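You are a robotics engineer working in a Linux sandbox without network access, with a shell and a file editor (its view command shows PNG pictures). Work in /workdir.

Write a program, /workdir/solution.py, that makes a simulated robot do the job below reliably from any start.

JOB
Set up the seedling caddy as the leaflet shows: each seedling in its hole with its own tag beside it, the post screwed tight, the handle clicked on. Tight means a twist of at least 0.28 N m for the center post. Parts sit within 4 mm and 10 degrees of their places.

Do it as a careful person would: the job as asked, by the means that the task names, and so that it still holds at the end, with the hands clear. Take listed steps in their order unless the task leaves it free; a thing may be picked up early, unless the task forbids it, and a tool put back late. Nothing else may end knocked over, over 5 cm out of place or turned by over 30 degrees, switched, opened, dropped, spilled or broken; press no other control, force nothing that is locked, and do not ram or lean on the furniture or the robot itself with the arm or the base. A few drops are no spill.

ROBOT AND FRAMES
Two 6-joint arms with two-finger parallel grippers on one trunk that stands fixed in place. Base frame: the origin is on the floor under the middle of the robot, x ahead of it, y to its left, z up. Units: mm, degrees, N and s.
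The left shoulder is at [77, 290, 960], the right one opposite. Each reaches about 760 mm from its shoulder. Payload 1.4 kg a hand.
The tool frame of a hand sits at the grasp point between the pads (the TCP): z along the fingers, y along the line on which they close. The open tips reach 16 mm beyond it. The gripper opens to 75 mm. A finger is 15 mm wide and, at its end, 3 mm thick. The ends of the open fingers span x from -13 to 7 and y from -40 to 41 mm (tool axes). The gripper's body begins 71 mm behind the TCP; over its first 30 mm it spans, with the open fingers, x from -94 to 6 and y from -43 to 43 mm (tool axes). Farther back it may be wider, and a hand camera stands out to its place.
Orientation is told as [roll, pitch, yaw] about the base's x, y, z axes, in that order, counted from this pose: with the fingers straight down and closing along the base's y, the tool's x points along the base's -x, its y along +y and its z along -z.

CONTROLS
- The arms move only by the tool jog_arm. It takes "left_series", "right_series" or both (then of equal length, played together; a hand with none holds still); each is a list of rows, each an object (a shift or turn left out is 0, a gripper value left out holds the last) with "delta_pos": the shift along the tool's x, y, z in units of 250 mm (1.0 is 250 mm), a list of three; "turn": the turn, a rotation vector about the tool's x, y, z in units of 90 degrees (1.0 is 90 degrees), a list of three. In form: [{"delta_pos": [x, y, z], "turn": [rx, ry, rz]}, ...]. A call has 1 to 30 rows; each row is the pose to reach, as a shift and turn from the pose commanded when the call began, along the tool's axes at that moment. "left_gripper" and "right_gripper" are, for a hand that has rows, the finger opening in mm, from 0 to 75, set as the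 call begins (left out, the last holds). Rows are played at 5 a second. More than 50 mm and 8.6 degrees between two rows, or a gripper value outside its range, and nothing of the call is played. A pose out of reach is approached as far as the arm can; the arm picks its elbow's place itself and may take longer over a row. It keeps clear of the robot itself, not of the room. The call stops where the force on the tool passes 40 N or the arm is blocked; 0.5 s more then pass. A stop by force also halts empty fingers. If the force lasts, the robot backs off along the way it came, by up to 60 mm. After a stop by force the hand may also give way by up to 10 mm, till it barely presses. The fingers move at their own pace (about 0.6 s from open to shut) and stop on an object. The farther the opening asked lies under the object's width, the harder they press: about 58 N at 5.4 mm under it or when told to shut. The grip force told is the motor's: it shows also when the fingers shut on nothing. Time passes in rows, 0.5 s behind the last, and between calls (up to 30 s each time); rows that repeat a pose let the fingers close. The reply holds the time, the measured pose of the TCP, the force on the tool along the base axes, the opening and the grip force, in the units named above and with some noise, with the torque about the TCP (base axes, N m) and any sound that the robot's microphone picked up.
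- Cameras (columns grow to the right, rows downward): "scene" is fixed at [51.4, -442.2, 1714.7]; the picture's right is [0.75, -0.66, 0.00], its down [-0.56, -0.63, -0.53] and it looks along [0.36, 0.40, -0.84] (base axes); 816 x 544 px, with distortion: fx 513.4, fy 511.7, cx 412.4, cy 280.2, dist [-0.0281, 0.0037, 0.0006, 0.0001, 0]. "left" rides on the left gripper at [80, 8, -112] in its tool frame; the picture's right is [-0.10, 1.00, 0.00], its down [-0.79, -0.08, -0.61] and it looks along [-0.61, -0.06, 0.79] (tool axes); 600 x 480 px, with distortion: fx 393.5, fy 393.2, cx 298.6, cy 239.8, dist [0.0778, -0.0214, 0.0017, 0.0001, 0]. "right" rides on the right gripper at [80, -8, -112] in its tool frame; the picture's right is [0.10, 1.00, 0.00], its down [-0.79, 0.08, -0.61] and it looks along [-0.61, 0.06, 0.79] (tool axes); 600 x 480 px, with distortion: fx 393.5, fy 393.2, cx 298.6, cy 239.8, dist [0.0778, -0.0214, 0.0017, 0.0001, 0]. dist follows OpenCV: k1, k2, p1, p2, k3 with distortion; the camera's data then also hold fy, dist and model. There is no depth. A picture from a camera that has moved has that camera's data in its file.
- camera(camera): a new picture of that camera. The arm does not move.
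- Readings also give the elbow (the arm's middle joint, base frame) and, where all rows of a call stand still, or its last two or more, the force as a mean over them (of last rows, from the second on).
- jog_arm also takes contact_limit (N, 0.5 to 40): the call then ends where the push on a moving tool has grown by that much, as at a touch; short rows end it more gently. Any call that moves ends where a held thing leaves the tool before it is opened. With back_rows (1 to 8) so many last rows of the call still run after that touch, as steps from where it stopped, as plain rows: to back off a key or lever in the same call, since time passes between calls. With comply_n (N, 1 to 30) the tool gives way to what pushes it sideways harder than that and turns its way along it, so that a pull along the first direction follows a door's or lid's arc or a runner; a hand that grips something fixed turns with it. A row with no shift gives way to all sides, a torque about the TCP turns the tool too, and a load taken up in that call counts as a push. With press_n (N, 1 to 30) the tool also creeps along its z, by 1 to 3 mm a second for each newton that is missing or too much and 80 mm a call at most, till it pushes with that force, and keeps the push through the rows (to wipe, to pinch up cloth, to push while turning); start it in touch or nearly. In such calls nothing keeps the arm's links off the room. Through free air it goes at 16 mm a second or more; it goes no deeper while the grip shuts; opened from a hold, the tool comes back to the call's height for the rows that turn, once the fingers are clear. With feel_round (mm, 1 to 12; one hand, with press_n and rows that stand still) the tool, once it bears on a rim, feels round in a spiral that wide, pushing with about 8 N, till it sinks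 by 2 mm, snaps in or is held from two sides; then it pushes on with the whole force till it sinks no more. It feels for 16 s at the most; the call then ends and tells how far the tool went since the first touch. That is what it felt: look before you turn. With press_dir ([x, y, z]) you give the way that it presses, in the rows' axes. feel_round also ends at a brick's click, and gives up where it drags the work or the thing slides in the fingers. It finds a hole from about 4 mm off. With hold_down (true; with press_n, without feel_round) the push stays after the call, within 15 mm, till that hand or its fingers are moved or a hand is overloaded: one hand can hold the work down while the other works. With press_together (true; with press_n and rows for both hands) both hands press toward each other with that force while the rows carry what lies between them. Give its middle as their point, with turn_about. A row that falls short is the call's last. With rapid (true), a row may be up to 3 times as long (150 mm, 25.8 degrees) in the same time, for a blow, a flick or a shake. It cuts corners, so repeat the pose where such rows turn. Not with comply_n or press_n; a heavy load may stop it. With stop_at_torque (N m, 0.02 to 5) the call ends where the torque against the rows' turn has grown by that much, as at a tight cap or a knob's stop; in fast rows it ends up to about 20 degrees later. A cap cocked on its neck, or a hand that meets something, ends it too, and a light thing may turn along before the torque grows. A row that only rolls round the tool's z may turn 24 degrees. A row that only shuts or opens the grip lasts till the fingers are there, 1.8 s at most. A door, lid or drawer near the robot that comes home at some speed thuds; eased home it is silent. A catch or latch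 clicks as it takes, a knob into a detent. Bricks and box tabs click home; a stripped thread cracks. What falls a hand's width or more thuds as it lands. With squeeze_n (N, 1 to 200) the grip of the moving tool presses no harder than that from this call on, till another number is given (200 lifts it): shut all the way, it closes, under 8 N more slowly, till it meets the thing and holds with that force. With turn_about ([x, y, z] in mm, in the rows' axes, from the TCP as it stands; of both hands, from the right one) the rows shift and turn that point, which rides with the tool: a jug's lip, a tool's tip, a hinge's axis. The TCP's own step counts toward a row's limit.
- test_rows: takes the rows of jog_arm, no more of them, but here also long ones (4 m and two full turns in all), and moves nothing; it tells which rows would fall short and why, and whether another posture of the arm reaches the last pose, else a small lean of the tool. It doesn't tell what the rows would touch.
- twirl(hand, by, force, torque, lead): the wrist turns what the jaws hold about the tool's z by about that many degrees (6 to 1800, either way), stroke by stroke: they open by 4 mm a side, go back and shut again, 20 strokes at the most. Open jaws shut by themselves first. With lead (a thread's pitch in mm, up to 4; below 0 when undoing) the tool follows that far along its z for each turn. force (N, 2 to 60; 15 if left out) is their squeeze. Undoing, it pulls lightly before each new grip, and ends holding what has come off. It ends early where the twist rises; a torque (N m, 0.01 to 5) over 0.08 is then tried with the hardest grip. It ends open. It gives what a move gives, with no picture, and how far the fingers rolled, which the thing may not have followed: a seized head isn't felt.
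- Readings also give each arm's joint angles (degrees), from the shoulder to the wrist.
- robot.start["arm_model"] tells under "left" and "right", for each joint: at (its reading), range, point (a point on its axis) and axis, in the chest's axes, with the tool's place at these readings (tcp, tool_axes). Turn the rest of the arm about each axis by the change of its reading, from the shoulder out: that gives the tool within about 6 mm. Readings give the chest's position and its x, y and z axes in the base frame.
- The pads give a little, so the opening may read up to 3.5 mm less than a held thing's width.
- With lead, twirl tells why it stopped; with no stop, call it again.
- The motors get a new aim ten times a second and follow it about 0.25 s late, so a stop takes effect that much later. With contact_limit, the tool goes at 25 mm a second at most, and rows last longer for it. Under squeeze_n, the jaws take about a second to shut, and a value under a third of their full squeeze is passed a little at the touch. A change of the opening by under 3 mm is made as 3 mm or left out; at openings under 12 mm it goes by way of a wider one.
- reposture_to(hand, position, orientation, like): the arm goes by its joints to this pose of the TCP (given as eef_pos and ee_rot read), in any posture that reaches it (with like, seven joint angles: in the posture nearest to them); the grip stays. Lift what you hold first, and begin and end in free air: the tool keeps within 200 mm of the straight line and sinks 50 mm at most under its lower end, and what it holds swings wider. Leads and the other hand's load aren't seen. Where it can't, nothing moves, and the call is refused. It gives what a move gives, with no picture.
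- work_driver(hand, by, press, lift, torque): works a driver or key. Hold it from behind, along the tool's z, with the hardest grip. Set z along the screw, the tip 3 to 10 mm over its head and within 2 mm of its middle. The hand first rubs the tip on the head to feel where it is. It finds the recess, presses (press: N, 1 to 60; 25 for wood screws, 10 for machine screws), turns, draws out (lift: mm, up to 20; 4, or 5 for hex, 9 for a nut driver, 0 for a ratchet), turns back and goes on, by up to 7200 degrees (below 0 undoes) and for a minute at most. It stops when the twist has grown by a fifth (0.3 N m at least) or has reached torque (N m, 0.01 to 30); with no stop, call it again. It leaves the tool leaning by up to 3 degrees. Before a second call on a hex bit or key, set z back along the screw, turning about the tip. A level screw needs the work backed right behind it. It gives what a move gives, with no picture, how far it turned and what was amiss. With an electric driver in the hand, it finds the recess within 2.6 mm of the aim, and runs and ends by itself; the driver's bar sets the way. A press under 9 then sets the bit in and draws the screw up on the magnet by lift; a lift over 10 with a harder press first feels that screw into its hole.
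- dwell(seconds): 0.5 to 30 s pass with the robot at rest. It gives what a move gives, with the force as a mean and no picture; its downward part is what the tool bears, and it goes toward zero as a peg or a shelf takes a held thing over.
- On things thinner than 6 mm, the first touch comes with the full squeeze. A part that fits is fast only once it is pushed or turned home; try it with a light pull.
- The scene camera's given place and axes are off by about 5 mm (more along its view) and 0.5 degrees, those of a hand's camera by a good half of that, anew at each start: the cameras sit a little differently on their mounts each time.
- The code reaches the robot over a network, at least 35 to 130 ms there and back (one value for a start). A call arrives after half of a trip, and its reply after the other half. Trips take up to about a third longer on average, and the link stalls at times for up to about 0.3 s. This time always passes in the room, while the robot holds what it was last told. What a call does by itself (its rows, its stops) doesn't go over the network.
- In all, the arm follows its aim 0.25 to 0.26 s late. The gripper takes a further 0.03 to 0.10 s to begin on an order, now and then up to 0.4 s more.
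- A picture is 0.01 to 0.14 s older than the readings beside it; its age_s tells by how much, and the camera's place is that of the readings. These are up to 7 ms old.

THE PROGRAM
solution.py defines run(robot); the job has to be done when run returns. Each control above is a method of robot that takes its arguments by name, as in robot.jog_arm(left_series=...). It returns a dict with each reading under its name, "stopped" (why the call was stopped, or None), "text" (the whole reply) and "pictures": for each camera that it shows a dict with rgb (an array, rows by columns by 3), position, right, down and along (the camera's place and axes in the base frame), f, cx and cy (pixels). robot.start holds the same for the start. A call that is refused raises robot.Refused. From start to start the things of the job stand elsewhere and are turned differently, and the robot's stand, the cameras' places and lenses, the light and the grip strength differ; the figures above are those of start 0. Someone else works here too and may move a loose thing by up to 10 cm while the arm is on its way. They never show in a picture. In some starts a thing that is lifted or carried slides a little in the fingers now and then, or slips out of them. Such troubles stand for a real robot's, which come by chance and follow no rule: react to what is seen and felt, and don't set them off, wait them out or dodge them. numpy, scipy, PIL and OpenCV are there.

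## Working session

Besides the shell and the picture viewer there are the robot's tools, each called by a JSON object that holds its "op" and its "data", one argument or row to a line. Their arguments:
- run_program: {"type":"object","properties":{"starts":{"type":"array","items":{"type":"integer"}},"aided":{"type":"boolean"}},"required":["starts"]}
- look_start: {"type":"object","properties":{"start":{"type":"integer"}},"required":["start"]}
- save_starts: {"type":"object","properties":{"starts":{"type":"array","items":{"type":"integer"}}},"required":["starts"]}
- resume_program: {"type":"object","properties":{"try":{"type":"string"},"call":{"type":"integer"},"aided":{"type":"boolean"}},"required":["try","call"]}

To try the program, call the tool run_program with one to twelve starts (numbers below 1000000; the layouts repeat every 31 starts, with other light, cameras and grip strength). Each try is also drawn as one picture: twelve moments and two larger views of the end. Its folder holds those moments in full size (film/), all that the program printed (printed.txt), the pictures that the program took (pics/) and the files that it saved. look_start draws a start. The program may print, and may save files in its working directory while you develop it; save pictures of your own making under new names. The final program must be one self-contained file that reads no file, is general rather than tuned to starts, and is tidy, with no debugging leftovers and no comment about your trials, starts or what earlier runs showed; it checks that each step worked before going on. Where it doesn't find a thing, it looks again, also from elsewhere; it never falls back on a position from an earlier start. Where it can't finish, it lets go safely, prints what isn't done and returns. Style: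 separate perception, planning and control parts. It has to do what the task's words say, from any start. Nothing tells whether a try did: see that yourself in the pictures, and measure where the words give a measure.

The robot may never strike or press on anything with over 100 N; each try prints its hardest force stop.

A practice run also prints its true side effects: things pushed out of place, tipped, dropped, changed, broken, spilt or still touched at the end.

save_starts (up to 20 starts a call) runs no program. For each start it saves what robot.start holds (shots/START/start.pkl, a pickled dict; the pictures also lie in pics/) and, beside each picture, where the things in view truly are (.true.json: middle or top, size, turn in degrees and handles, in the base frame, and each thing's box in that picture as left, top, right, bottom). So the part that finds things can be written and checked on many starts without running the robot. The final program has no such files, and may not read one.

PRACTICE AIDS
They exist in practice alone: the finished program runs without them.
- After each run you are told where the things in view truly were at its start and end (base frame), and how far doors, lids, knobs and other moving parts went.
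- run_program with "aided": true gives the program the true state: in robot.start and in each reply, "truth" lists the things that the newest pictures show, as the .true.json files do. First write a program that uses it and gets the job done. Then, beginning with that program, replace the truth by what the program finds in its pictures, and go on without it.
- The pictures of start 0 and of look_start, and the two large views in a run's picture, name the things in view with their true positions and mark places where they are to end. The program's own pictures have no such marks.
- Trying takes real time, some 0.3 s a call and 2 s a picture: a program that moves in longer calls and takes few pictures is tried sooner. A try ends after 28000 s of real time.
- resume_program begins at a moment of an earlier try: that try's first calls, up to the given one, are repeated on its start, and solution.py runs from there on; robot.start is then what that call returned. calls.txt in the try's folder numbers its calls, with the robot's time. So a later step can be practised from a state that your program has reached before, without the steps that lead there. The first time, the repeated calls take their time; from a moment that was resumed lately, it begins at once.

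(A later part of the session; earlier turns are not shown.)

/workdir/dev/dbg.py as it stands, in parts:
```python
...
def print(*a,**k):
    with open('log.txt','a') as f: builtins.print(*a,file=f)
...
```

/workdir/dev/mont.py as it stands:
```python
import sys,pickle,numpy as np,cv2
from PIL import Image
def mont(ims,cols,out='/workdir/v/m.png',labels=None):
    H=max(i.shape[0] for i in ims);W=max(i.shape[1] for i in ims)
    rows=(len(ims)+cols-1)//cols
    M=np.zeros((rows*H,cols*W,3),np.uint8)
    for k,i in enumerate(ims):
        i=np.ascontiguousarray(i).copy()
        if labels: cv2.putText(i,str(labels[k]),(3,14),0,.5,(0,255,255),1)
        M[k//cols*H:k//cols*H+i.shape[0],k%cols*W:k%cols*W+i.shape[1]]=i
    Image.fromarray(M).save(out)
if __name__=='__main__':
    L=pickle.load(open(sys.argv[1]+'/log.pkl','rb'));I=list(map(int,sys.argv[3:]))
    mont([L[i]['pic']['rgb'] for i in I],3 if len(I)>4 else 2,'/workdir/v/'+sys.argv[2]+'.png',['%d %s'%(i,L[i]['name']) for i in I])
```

View /workdir/start0/pics/000_scene.png

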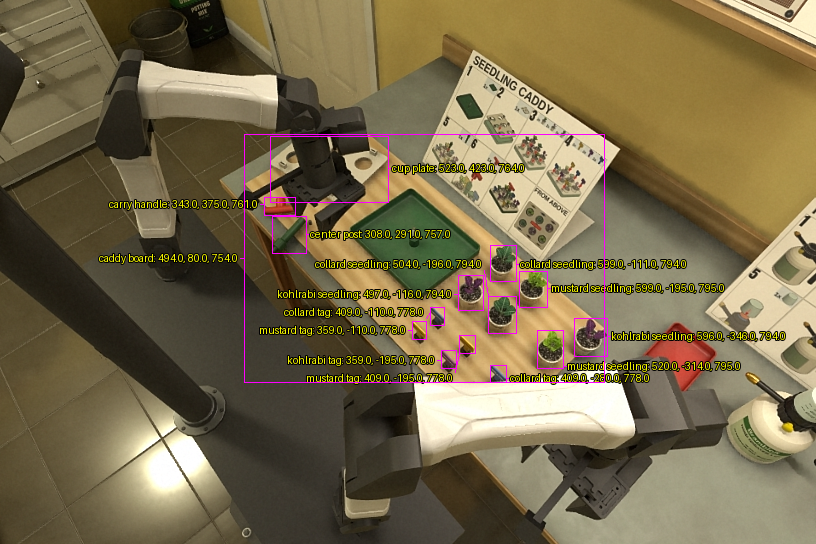

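```bash
cd /workdir/dev; cat > t30.py <<'E'
import re,numpy as np,collections
np.set_printoptions(precision=2,suppress=True,linewidth=200)
D=collections.defaultdict(list)
for s in (1,2):
    for l in open(f'/workdir/runs/031_start{s}/log.txt'):
        if l.startswith('POSTURE'): side,tilt=map(int,l.split()[1:3]);continue
        v=[np.array(x.split(),float) for x in re.findall(r'\[([^\]]*)\]',l)]
        if len(v)<6: continue
        az=np.radians(-20*side);R=np.array([[np.cos(az),np.sin(az),0],[-np.sin(az)*side,np.cos(az)*side,0],[0,0,1]])
        D[tilt>5,l[0]].append(np.r_[R@v[0],R@v[2],R@v[3],R@(v[3]-v[2])])
for k in sorted(D):
    a=np.array(D[k]);print(k,len(a));print('  mean',a.mean(0));print('  std ',a.std(0))
    if k[0]: print('   slope radial/z slide',np.polyfit(a[:,2],a[:,0],1),'end',np.polyfit(a[:,8],a[:,6],1),'res',np.std(a[:,6]-np.polyval(np.polyfit(a[:,8],a[:,6],1),a[:,8])))
E
python3 t30.py
```

```text
(False, 'A') 16
  mean [ 0.93 -0.43  2.06  0.26 -0.38 -0.06  0.8  -0.48  1.92  0.54 -0.1   1.99]
  std  [0.62 1.25 0.68 0.98 0.45 0.78 0.53 0.51 0.8  1.06 0.57 1.32]
(False, 'B') 16
  mean [ 0.36 -0.62  1.62 -0.48 -0.36 -0.2  -2.66 -0.52 -0.17 -2.18 -0.15  0.03]
  std  [0.67 1.07 0.65 0.85 0.78 0.83 0.92 0.69 1.31 0.73 0.47 0.99]
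(False, 'C') 16
  mean [ 0.25 -0.36  1.56  0.18 -0.5   0.2   0.32 -0.53  0.21  0.14 -0.02  0.02]
  std  [0.72 1.28 1.41 1.06 0.53 0.86 0.68 0.93 0.97 1.07 0.82 1.29]
(True, 'A') 48
  mean [-0.82 -0.64 -1.34 -0.32 -0.44 -0.49 -0.66 -0.91 -0.08 -0.34 -0.46  0.4 ]
  std  [1.19 1.75 3.8  0.87 1.13 2.04 1.24 0.93 3.26 1.52 0.97 4.03]
   slope radial/z slide [ 0.24 -0.5 ] end [ 0.32 -0.64] res 0.6644073704912059
(True, 'B') 48
  mean [-1.14 -1.19 -2.03 -0.63 -0.76 -1.22 -1.15 -0.98  0.92 -0.52 -0.23  2.13]
  std  [1.13 1.69 3.83 1.05 1.2  1.97 1.05 1.03 2.57 0.96 0.72 2.66]
   slope radial/z slide [ 0.25 -0.64] end [ 0.28 -1.41] res 0.7781828625335615
(True, 'C') 48
  mean [-1.31 -1.04 -2.94 -0.28 -0.95 -0.34  0.13 -0.77 -0.05  0.41  0.18  0.28]
  std  [0.95 1.34 2.65 1.06 0.87 2.42 1.18 0.71 2.7  1.63 0.76 3.74]
   slope radial/z slide [ 0.27 -0.52] end [0.33 0.15] res 0.7724971420738495
```

```bash
cd /workdir/dev/src; cat 40_perception.py; cat ../build.sh ../res.sh ../lg.sh ../ed.py
```

```text
# ---------------------------------------------------------------------------------------------------
# Perception: colours give a thing's rough pose, its edges the exact one
# ---------------------------------------------------------------------------------------------------

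RAIL_ROW = 368
EDGE_NOISE, COMMON_NOISE = 0.9, 0.7
EDGE_ON = 0.25  # a thin thing that shows less of its face cannot be measured
THINNING = 0.5  # pixels by which blur eats into a dark, vivid thing


def step_up(values, edge, width=0.08):
    return np.clip(0.5 + (values - edge) / (2 * width), 0, 1)


def colour_share(colour, rgb):
    """How much (0 to 1) pixels look like a colour, whatever the light."""
    if colour == "tag":
        return np.maximum.reduce([colour_share(name, rgb) for name in TAG.kind_colours])
    if colour == "leaf":
        return np.maximum.reduce([colour_share(name, rgb) for name in CUP.kind_colours])
    if colour == "vivid":
        return np.maximum.reduce([colour_share(name, rgb) for name in ("tag", "leaf", "red")])
    red, green, blue = np.moveaxis(np.log(np.maximum(rgb, 0) + 6), -1, 0)
    over_red, over_green = green - red, blue - green
    if colour == "green":
        return step_up(over_red, 0.11, 0.06) * step_up(-over_green, 0.05)
    if colour == "sage":
        return step_up(over_red, 0.11, 0.06) * step_up(-over_green, 0.05) * step_up(over_green, -0.72)
    if colour == "lime":
        return step_up(over_red, -0.02, 0.04) * step_up(-over_green, 0.72)
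    if colour == "yellow":
        return step_up(over_red, -0.55) * step_up(-over_red, 0.02, 0.04) * step_up(-over_green, 0.95, 0.15)
    if colour == "blue":
        return step_up(over_red + over_green, -0.05, 0.3) * step_up(over_green, -0.25) * step_up(-red, -5.1) * step_up(over_red, -0.15)
    if colour == "purple":
        return step_up(-over_red, 0.27) * step_up(over_green, -0.08)
    return step_up(-over_red, 0.72) * step_up(-over_green, -0.1)


def is_edge_of(colour, inner, outer):
    """Whether the colours just inside and just outside suit an edge of a face of this colour."""
    if colour == "pale":
        return (inner[..., 2] > 1.07 * outer[..., 2] + 2) & (colour_share("vivid", inner) < 0.5)
    if colour == "shaded":
        return length(inner - outer) > 0.08 * length(inner) + 3
    if colour == "finger":
        return (outer.sum(-1) > 1.3 * inner.sum(-1)) & (inner.max(-1) < 125)
    if colour == "rim":
        return (inner[..., 1] > 1.07 * outer[..., 1]) & (colour_share("green", inner) > 0.5)
    if colour == "steel":
        return is_edge_of("green", outer, inner)
    if colour == "green":
        inside, outside = ((side[..., 1] + 6) / (np.maximum(side[..., 0], 0) + 6) for side in (inner, outer))
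        return (inside > 1.02) & (inside > 1.12 * outside) & (outside < 1.15)
    inside = colour_share(colour, inner)
    return (inside > 0.45) & (colour_share(colour, outer) < inside - 0.4)


class View:
    """A hand camera's picture without its distortion, and the pose from which it was taken."""

    def __init__(self, picture):
        self.lens = np.array([[picture["f"], 0, picture["cx"]], [0, picture["fy"], picture["cy"]], [0, 0, 1]])
        self.size = np.array(picture["rgb"].shape[1::-1])
        columns, rows = cv2.initUndistortRectifyMap(self.lens, np.array(picture["dist"], float), None, self.lens,
                                                    tuple(self.size), cv2.CV_32FC1)
        flat = cv2.remap(picture["rgb"].astype(np.float32), columns, rows, cv2.INTER_LANCZOS4,
                         borderMode=cv2.BORDER_REPLICATE)
        self.rgb = cv2.GaussianBlur(flat, (0, 0), 0.7)
        self.free = (columns > 2) & (columns < self.size[0] - 3) & (rows > 2) & (rows < RAIL_ROW)
        self.free[[0, 1, -1]] = self.free[:, [0, 1, -2, -1]] = False
        self.frame = np.eye(4)
        self.shares = {}

    @property
    def eye(self):
        return self.frame[:3, 3]

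    def rays(self, points):
        return (points - self.eye) @ (self.frame[:3, :3] @ self.lens.T)

    def pixels(self, points):
        rays = self.rays(points)
        return np.where(rays[..., 2:] > 10, rays[..., :2] / np.maximum(rays[..., 2:], 10), -1e4)

    def pick(self, image, pixels):
        cells = np.clip(pixels + 0.5, 0, self.size - 1).astype(np.int32)
        return image[cells[..., 1], cells[..., 0]]

    def shows(self, points):
        return self.pick(self.free, self.pixels(points))

    def covered(self, point_sets, margin=0):
        """The pixels within the outlines of convex sets of points."""
        mask = np.zeros(self.free.shape, np.uint8)
        for points in point_sets:
            pixels = self.pixels(points[self.rays(points)[:, 2] > 10])
            if len(pixels) > 2:
                cv2.fillConvexPoly(mask, cv2.convexHull(np.round(pixels * 8).astype(np.int32)), 1, shift=3)
        return cv2.dilate(mask, np.ones((2 * margin + 1,) * 2)) > 0

    def hide_fingers(self, tool, opening):
        self.free &= ~self.covered([carry(tool, corners) for solid in FINGER
                                    for corners in on_both_fingers(solid.corners, opening)], 3)

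    def contrast(self):
        """The log of each pixel's blue against that of its surroundings."""
        blue, free = np.log(np.maximum(self.rgb[..., 2], 0) + 10), self.free.astype(np.float32)
        around = cv2.blur(cv2.blur(blue * free, (51, 51)), (51, 51))
        return blue - around / np.maximum(cv2.blur(cv2.blur(free, (51, 51)), (51, 51)), 1e-3)

    def share(self, colour):
        if colour not in self.shares:
            if colour == "any":
                share = np.ones(self.free.shape)
            elif colour == "pale":
                share = step_up(self.contrast(), 0.02, 0.12) * (1 - self.share("vivid"))
            elif colour == "soil":
                share = step_up(-cv2.medianBlur(self.contrast(), 5), 0.2, 0.12)
                share = np.where(self.share("vivid") > 0.5, 0.4, share)
            else:
                share = colour_share(colour, self.rgb)
            self.shares[colour] = share.astype(np.float32)
        return self.shares[colour]


def blocked(eye, points, placed, beyond=False):
    """Which points lie behind one of the placed solids; with beyond, also those in front of one."""
    hit = np.zeros(len(points), bool)
    ways, distances = unit(points - eye), length(points - eye)
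    for solid, frame in placed:
        near = np.flatnonzero(~hit & (length(np.cross(ways, carry(frame, solid.centre) - eye)) < solid.radius))
        if not near.size:
            continue
        heights = solid.planes[:, :3] @ carry(inverse(frame), eye) + solid.planes[:, 3] + (-0.6 if beyond else 0.3)
        rates = ways[near] @ frame[:3, :3] @ solid.planes[:, :3].T
        crossings = -heights / np.where(np.abs(rates) < 1e-9, 1e-9, rates)
        enters = np.where(rates < 0, crossings, 0).max(1)
        leaves = np.where(rates >= 0, crossings, np.inf).min(1)
        hit[near] = (enters < leaves) & (beyond | (enters < distances[near] - 1))
    return hit


def perpendicular(vectors):
    return unit(np.stack([vectors[..., 1], -vectors[..., 0]], -1))


def outline_of(view, corners, spacing=4.0):
    """Points on the outline of a convex solid, and the outline's normals in the picture."""
    pixels = view.pixels(corners)
    if pixels.min() < -3000:
        return np.zeros((0, 3)), np.zeros((0, 2))
    order = cv2.convexHull(pixels.astype(np.float32), returnPoints=False)[:, 0]
    following = np.roll(order, -1)
    steps = pixels[following] - pixels[order]
    marks = np.concatenate([[0], np.cumsum(length(steps))])
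    along = np.arange(spacing / 2, marks[-1], spacing)
    index = np.searchsorted(marks, along) - 1
    shares = ((along - marks[index]) / length(steps[index]))[:, None]
    return corners[order[index]] * (1 - shares) + corners[following[index]] * shares, perpendicular(steps[index])


def creases_of(view, creases, frame, own):
    """Points on the edges of a thing's level faces that it does not hide itself, and their normals."""
    points, ways, up = carry(frame, creases[:, :3]), creases[:, 3:6] @ frame[:3, :3].T, frame[:3, 2]
    toward, pixels = unit(view.eye - points), view.pixels(points)
    normals = perpendicular(view.pixels(points + 0.1 * np.cross(up, ways)) - pixels)
    normals *= np.sign(np.sum(normals * (view.pixels(points + 0.1 * ways) - pixels), 1))[:, None]
    counts = (toward @ up > 0.2) & ((creases[:, 6] == 0) | (np.sum(toward * ways, 1) * creases[:, 6] > 0.03) & (up[2] > 0.6))
    counts &= ~blocked(view.eye, points + 0.3 * up, own)
    return points[counts], normals[counts]


def edges_of(view, shape, frame, placed):
    """The edges of a thing that should be in sight: points, their normals in the picture, and their colours."""
    own = [(solid, frame) for solid in shape.solids if not solid.soft]
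    parts = [(*creases_of(view, creases, frame, own), colour) for colour, creases in shape.creases.items()]
    to_eye = view.eye - carry(frame, shape.centre)
    from_above = angle_between(to_eye, Z) < 60 and length(to_eye) > 175
    for solid in shape.solids:
        shaded = solid.colour == "pale" and frame[2, 2] > 0.6
        if solid.colour and not solid.soft and not (shaded and from_above):
            points, normals = outline_of(view, carry(frame, solid.corners))
            alike = [pair for pair in own + placed if pair[0] is not solid and solid.blends_with(pair[0])]
            free = ~blocked(view.eye, points, alike, beyond=True)
            parts.append((points[free], normals[free], "shaded" if shaded else solid.colour))
    points, normals = (np.vstack([part[column] for part in parts]) for column in (0, 1))
    colours = np.repeat([part[2] for part in parts], [len(part[0]) for part in parts])
    pixels = view.pixels(points)
    seen = view.pick(view.free, pixels + normals) & view.pick(view.free, pixels - 2 * normals)
    seen &= (colours != "pale") | (view.pick(view.share("vivid"), pixels - 2 * normals) < 0.5)
    if shape.thin:
        seen &= abs(frame[:3, 0] @ unit(to_eye)) > EDGE_ON
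    seen[seen] = ~blocked(view.eye, points[seen], placed)
    return points[seen], normals[seen], colours[seen]


def finger_edges(view, tool, opening):
    counts = (14, 10, 1, 4, 16)
    runs = [np.linspace(start, end, count + 2)[1:-1] for start, end, count in zip(FINGER_EDGE, FINGER_EDGE[1:], counts)]
    ahead = np.vstack(runs) + 0.01 * np.repeat(np.diff(FINGER_EDGE, axis=0), counts, 0)
    points, ahead = (carry(tool, on_both_fingers(row, opening).reshape(-1, 3)) for row in (np.vstack(runs), ahead))
    normals = perpendicular(view.pixels(ahead) - view.pixels(points)) * np.repeat([-1, 1], sum(counts))[:, None]
    seen = view.shows(points)
    return points[seen], normals[seen], np.full(seen.sum(), "finger")


def nearest_edges(view, pixels, normals, reach, colours):
    """How far along each normal a suitable edge lies, and whether there is one."""
    offsets = np.arange(-np.ceil(reach.max()) - 2.5, np.ceil(reach.max()) + 2.6, 0.5)
    lines = pixels[:, None] + offsets[:, None] * normals[:, None]
    profiles = sum(cv2.remap(view.rgb, (lines + aside * perpendicular(normals)[:, None]).astype(np.float32), None,
                             cv2.INTER_LINEAR, borderMode=cv2.BORDER_REPLICATE) for aside in (-1.2, 0, 1.2)) / 3
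    inner, outer, offsets = profiles[:, 3:-5], profiles[:, 5:-3], offsets[5:-5]
    # The cross product of two colours is blind to shadows.
    by_brightness = np.isin(colours, ("pale", "shaded", "rim", "finger"))[:, None]
    slopes = np.where(by_brightness, length(inner - outer), length(np.cross(inner, outer)) / 25)
    before, here, after = slopes[:, :-2], slopes[:, 1:-1], slopes[:, 2:]
    suitable = (here >= before) & (here > after) & (here > 2.5) & (np.abs(offsets) <= reach[:, None])
    suitable &= view.pick(view.free, lines[:, 5:-5])
    for colour in set(colours):
        peaks = suitable & (colours == colour)[:, None]
        suitable[peaks] = is_edge_of(colour, profiles[:, 1:-9][peaks], profiles[:, 9:-1][peaks])
    merits = suitable * np.sqrt(here) * np.exp(-0.5 * (offsets / (0.8 * reach[:, None] + 0.01)) ** 2)
    best = (np.arange(len(pixels)), merits.argmax(1))
    between = 0.25 * (before - after)[best] / np.minimum((before - 2 * here + after)[best], -1e-6)
    return offsets[best[1]] + np.clip(between, -0.25, 0.25), suitable[best]


@dataclass
class Fit:
    """A pose from edges, what the picture alone tells of it, and how many edge points were in sight and agreed."""
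    frame: np.ndarray
    spread: np.ndarray
    information: np.ndarray
    pull: np.ndarray
    seen: int
    agreed: int

    @property
    def quality(self):
        return self.agreed / max(self.seen, 1)

    @property
    def holds(self):
        return self.agreed >= 16 and self.quality > 0.6


def fit_edges(view, edges, expected, spread, start, widest):
    """Moves a pose, within its expected spread, till the edges that `edges` gives for it meet those of the picture."""
    frame, stiffness = expected if start is None else start, np.linalg.inv(spread)
    fit = Fit(expected, spread, np.zeros((6, 6)), np.zeros(6), 0, 0)
    for limit in [*np.geomspace(widest, 2, int(2.5 * np.log(widest))), 2]:
        points, normals, colours = edges(frame)
        if len(points) < 8:
            break
        pixels, arms = view.pixels(points), points - frame[:3, 3]
        slopes = np.column_stack([np.sum((view.pixels(points + 0.1 * way) - pixels) * normals, 1) * 10
                                  for way in (X, Y, Z)])
        slopes = np.hstack([slopes, np.radians(np.cross(arms, slopes))])
        reach = np.clip(3 * np.sqrt(np.einsum("ni,ij,nj->n", slopes, spread, slopes)), 2, limit)
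        reach[colours == "rim"] *= limit < 7
        offsets, found = nearest_edges(view, pixels, normals, reach, colours)
        offsets += THINNING * np.isin(colours, ("tag", "red"))
        drift, move, gaps = change_between(expected, frame), np.zeros(6), offsets
        for scale in (limit / 2, limit / 3, max(limit / 5, 0.6)):
            weights = found / (1 + (gaps / scale) ** 2) / max(EDGE_NOISE, scale / 2) ** 2
            # All edges may lie a little too far in or out together, which must not be taken for nearness.
            shares = weights / (weights.sum() + COMMON_NOISE ** -2)
            weighted = (slopes - shares @ slopes) * weights[:, None]
            information, pull = weighted.T @ slopes, weighted.T @ offsets
            move = np.linalg.solve(information + stiffness, pull - stiffness @ drift)
            gaps = offsets - slopes @ move
            gaps -= np.clip(shares @ gaps, -COMMON_NOISE, COMMON_NOISE)
        frame = nudged(frame, move)
        fit = Fit(frame, np.linalg.inv(information + stiffness), information, pull - information @ move, len(points),
                  int(np.sum(found & (np.abs(gaps) < 1.2))))
    return fit


def fit_shape(view, shape, placed, expected, spread, start=None, squash=np.eye(4)):
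    return fit_edges(view, lambda frame: edges_of(view, shape, frame @ squash, placed), expected, spread, start,
                     {TRAY: 50, PLATE: 24}.get(shape, 12))


class Matcher:
    """Scores many poses of a shape by the colours at the places where its patches would show."""

    def __init__(self, view, explained=()):
        self.view, self.maps = view, {}
        self.open = view.free & ~view.covered(explained, 2)

    def votes(self, colour, points):
        if colour not in self.maps:
            self.maps[colour] = cv2.blur((2 * self.view.share(colour) - 1) * self.open, (3, 3))
        return self.view.pick(self.maps[colour], self.view.pixels(points))

    def score(self, patches, frames):
        """From -1 to 1; what is out of sight counts nothing."""
        total, weight = 0.0, 0.0
        for patch in patches:
            points = carry(frames, patch.spots[:, :3])
            normals = patch.spots[:, 3:] @ np.swapaxes(frames[:, :3, :3], 1, 2)
            facing = np.sum(normals * unit(self.view.eye - frames[:, None, :3, 3]), -1)
            areas = np.maximum(facing, 0) + ~patch.spots[:, 3:].any(1)
            parts = [(patch.sign, points, areas)]
            if patch.rimmed:
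                margin = 0.018 * length(self.view.eye - frames[:, None, :3, 3])[..., None]
                parts.append((-1, points + margin * normals, np.maximum(0.35 - np.abs(facing), 0)))
            for sign, places, shares in parts:
                mean = np.sum(self.votes(patch.colour, places) * shares, 1) / np.maximum(shares.sum(1), 0.5)
                total, weight = total + sign * patch.weight * mean, weight + patch.weight
        return total / weight

    def climb(self, patches, frame, spread, rounds=6):
        """The best pose near a first guess, and its score."""
        random, root = np.random.default_rng(1), np.linalg.cholesky(spread)
        for scale in np.geomspace(1, 0.15, rounds):
            changes = np.vstack([np.zeros(6), scale * random.normal(size=(90, 6)) @ root.T])
            scores = self.score(patches, nudged(frame, changes))
            frame = nudged(frame, changes[np.argsort(-scores)[:5]].mean(0))
        return frame, self.score(patches, frame[None])[0]

    def search(self, shape, rest, places, count):
        """The best poses of a shape that rests on one of the places, well apart from each other."""
        round_from_above = rest.tilt == 0 and shape.period == 0
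        yaws = np.zeros(1) if round_from_above else np.arange(0, 360 if rest.tilt else shape.period, 12.0)
        poses = shape.resting(rest.tilt, yaws)
        keys = carry(poses, np.array(rest.key, float))
        places = places[self.votes(rest.key_colour, places + keys[0, 2] * Z) > 0.2]
        if not len(places):
            return []
        poses[:, :2, 3] -= keys[:, :2]
        frames = (pose(places)[:, None] @ poses).reshape(-1, 4, 4)
        sparse = [Patch(p.colour, p.spots[::max(1, len(p.spots) // 60)], p.weight, p.sign, p.rimmed) for p in rest.patches]
        scores = np.concatenate([self.score(sparse, frames[i:i + 2000]) for i in range(0, len(frames), 2000)])
        found, middles = [], carry(frames, shape.centre)
        while len(found) < count and scores.max() > 0.12:
            best = scores.argmax()
            found.append(self.climb(rest.patches, frames[best], spread_of((4, 4, 2), (2, 2, 7))))
            scores[(length(middles - middles[best]) < 0.7 * shape.radius) & (frames[:, :3, 2] @ frames[best, :3, 2] > 0)] = -1
        return found


def kind_votes(view, shape, frame, placed):
    """How much of each kind's colour shows on a tag or a plant."""
    points = carry(frame, shape.kind_spots)
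    points = points[view.shows(points) & ~blocked(view.eye, points, placed)]
    votes = np.array([view.pick(view.share(colour), view.pixels(points)).sum() for colour in shape.kind_colours])
    return votes / len(shape.kind_spots)
#!/bin/sh
# build.sh [extra files...]  -> /workdir/solution.py ; always refreshes dev/sol.py
cd /workdir/dev
cat src/*.py > sol.py
cat sol.py "$@" > ../solution.py
#!/bin/sh
# res.sh RUN MARK exp.py
cd /workdir/dev
python3 - "$1" "$2" <<'P' > /tmp/blob.py
import sys,glob,zlib,base64
f=glob.glob('/workdir/runs/%s*/mark_%s.pkl'%(sys.argv[1],sys.argv[2]))[0]
print('BLOB=%r'%base64.b64encode(zlib.compress(open(f,'rb').read())).decode())
P
shift; shift
./build.sh dbg.py /tmp/blob.py "$@"
grep -h MARK /workdir/runs/*/printed.txt | tail -0
#!/bin/sh
# lg.sh RUN_START FIRSTSTEP [LASTSTEP] [pics]
f=$(ls /workdir/runs/$1*/log.txt 2>/dev/null || ls /workdir/runs/$1*/printed.txt)
awk -v a=$2 -v b=${3:-$2} '/^STEP/{p=($2>=a&&$2<=b)} p' $f | grep -v "^MARK" | { if [ -z "$4" ]; then grep -v "^ pic"; else cat; fi; } | sed 's/  */ /g' | uniq -c | sed 's/^ *1 //' | cut -c1-170
def sub(f,a,b):
    import glob
    f=glob.glob('/workdir/dev/src/%s*'%f)[0]
    s=open(f).read();assert s.count(a)==1,(f,a,s.count(a));open(f,'w').write(s.replace(a,b))
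def between(f,a,b,new):
    import glob
    f=glob.glob('/workdir/dev/src/%s*'%f)[0]
    s=open(f).read();assert s.count(a)==1,(f,a,s.count(a));i=s.index(a);j=s.index(b,i+1) if b else len(s);open(f,'w').write(s[:i]+new+s[j:])
```

```bash
cd /workdir/dev; cp -r src src_v4; cat > t31.py <<'E'
import re,sys,glob,numpy as np,collections
np.set_printoptions(precision=1,suppress=True,linewidth=200)
D=collections.defaultdict(list)
for d in sorted(glob.glob(f'/workdir/runs/{sys.argv[1]}_start*')):
    f=(glob.glob(d+'/log.txt') or glob.glob(d+'/printed.txt'))[0]
    for l in open(f):
        if l.startswith('PLAN'): name=[n for n in('plate','seedling','tag','post','handle') if n in l][0]+('*' if 'STOPOVER' in l else '')
        if l.strip().startswith('down'):
            D[name].append(np.array(re.findall(r'\[([^\]]*)\]',l)[0].split(),float))
for k,v in D.items():
    a=np.array(v);lat=np.hypot(a[:,0],a[:,1])
    print(k,len(a),'lat',np.percentile(lat,[50,90]),np.sort(lat)[-5:],'z',np.sort(a[:,2])[:3],np.percentile(a[:,2],[10,50,90]),np.sort(a[:,2])[-6:])
E
python3 t31.py 030; grep -h MARK ../runs/030_start69/printed.txt | tr '\n' ' '; cat e2.py e3.py | head -40; cat ov.py
```

```text
plate 12 lat [0.9 1.3] [1.  1.1 1.1 1.4 1.8] z [-0.8 -0.7 -0.5] [-0.7 -0.3  0.1] [-0.3 -0.2 -0.1 -0.1  0.1  0.4]
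seedling 69 lat [3.  5.1] [ 6.   8.  13.1 18.1 19.4] z [-6.6 -6.5 -5.3] [-1.9  0.2  2.1] [ 2.3  4.6  4.9 12.8 15.2 15.8]
tag 50 lat [1.1 2.7] [3.1 3.2 4.2 4.3 7. ] z [-1.7 -1.6 -1.6] [-1.1 -0.   0.9] [0.9 1.1 1.2 1.3 1.5 5.8]
tag* 11 lat [1.  2.3] [1.  1.2 1.2 2.3 2.5] z [-0.1  0.   0.2] [0.  0.6 1.1] [0.6 0.7 0.7 0.9 1.1 1.3]
post 7 lat [2.3 4.9] [1.7 2.3 4.1 4.2 6. ] z [-12.5  -6.9  -1.1] [-9.1 -1.  -0.1] [-6.9 -1.1 -1.  -0.7 -0.6  0.6]
handle 4 lat [1.6 2.7] [0.9 1.1 2.2 3. ] z [-1.1 -0.3 -0.3] [-0.9 -0.3 -0.2] [-1.1 -0.3 -0.3 -0.2]
seedling* 5 lat [3.2 3.7] [1.2 1.9 3.2 3.3 3.9] z [-7.1 -6.  -4.5] [-6.7 -4.5  0.5] [-7.1 -6.  -4.5 -0.5  1.1]
handle* 1 lat [0.6 0.6] [0.6] z [-1.] [-1. -1. -1.] [-1.]
post* 3 lat [2.7 4.1] [1.2 2.7 4.4] z [-2.4 -2.  -2. ] [-2.3 -2.  -2. ] [-2.4 -2.  -2. ]
MARK s1 call 35 MARK s2 call 60 MARK s3 call 76 MARK s4 call 96 MARK s5 call 117 MARK s6 call 158 MARK s7 call 175 MARK s8 call 216 MARK s9 call 235 MARK s10 call 308 MARK s11 call 331 MARK s12 call 354 def run(robot):
    j,=restore(robot,BLOB);w=j.world
    t=w.one(HANDLE)
    _lean=Arm.lean
    n=[0]
    def lean(s,c):
        _lean(s,c);print('        open',s.opening,s.read-s.command)
        v,st=s.take_picture();n[0]+=1
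        cv2.imwrite('push_%d.jpg'%n[0],cv2.resize(np.clip(v.rgb[120:340,200:420,::-1]*1.5,0,255),None,fx=2,fy=2))
    Arm.lean=lean
    print(j.press(t));tell(t);tell(w.one(POST));tell(w.one(PLATE))
def run(robot):
    j,side,g=restore(robot,BLOB);w=j.world;t=w.one(POST);arm=j.arm
    at=pose(np.array([3.4,5.3,48])+w.bench[:3,3])
    tool=lambda a:at@pose(axes=rot(Z,-np.asarray(a,float)))@g[0]
    def cmd(a,press):
        q=arm.readings_for(tool(a));return q,joint_torques(side,q,at[:3,3]+82*Z,-press*Z)/arm.STIFFNESS
    arm.set_fingers(0,200.);state(arm,'shut')
    q,e=cmd(np.arange(0,101,5),15);arm.play(np.linspace(arm.command,q[0]+e[0],6)[1:]);state(arm,'pressed');arm.follow([q],e);state(arm,'100')
    for a in range(100,215,5):
        q,e=cmd(np.linspace(a,a+5,3),15);arm.follow([q],e)
        arm.take_picture();T={x['name'].split()[-1]:x for x in DBG.truth}
        print(a+5,'lag6 %.2f'%(arm.command-arm.read)[5],arm.reading('torque'),arm.reading('contact_force'),arm.opening,'post',T['post']['yaw'],T['post']['centre'],'plate',T['plate']['yaw'],[l for l in DBG.last.get('text','').split('\n') if 0])
import sys,cv2
from mont import mont
d=sys.argv[1];I=list(map(int,sys.argv[2:]))
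import glob
d=glob.glob('/workdir/runs/%s*'%d)[0]
ims=[cv2.imread('%s/ov_%03d.jpg'%(d,i))[...,::-1] for i in I]
if len(I)>1: ims=[cv2.resize(i,None,fx=.62 if len(I)<=4 else .45,fy=.62 if len(I)<=4 else .45,interpolation=cv2.INTER_AREA) for i in ims]
mont(ims,1 if len(I)==1 else 2 if len(I)<=4 else 3,labels=I)
```

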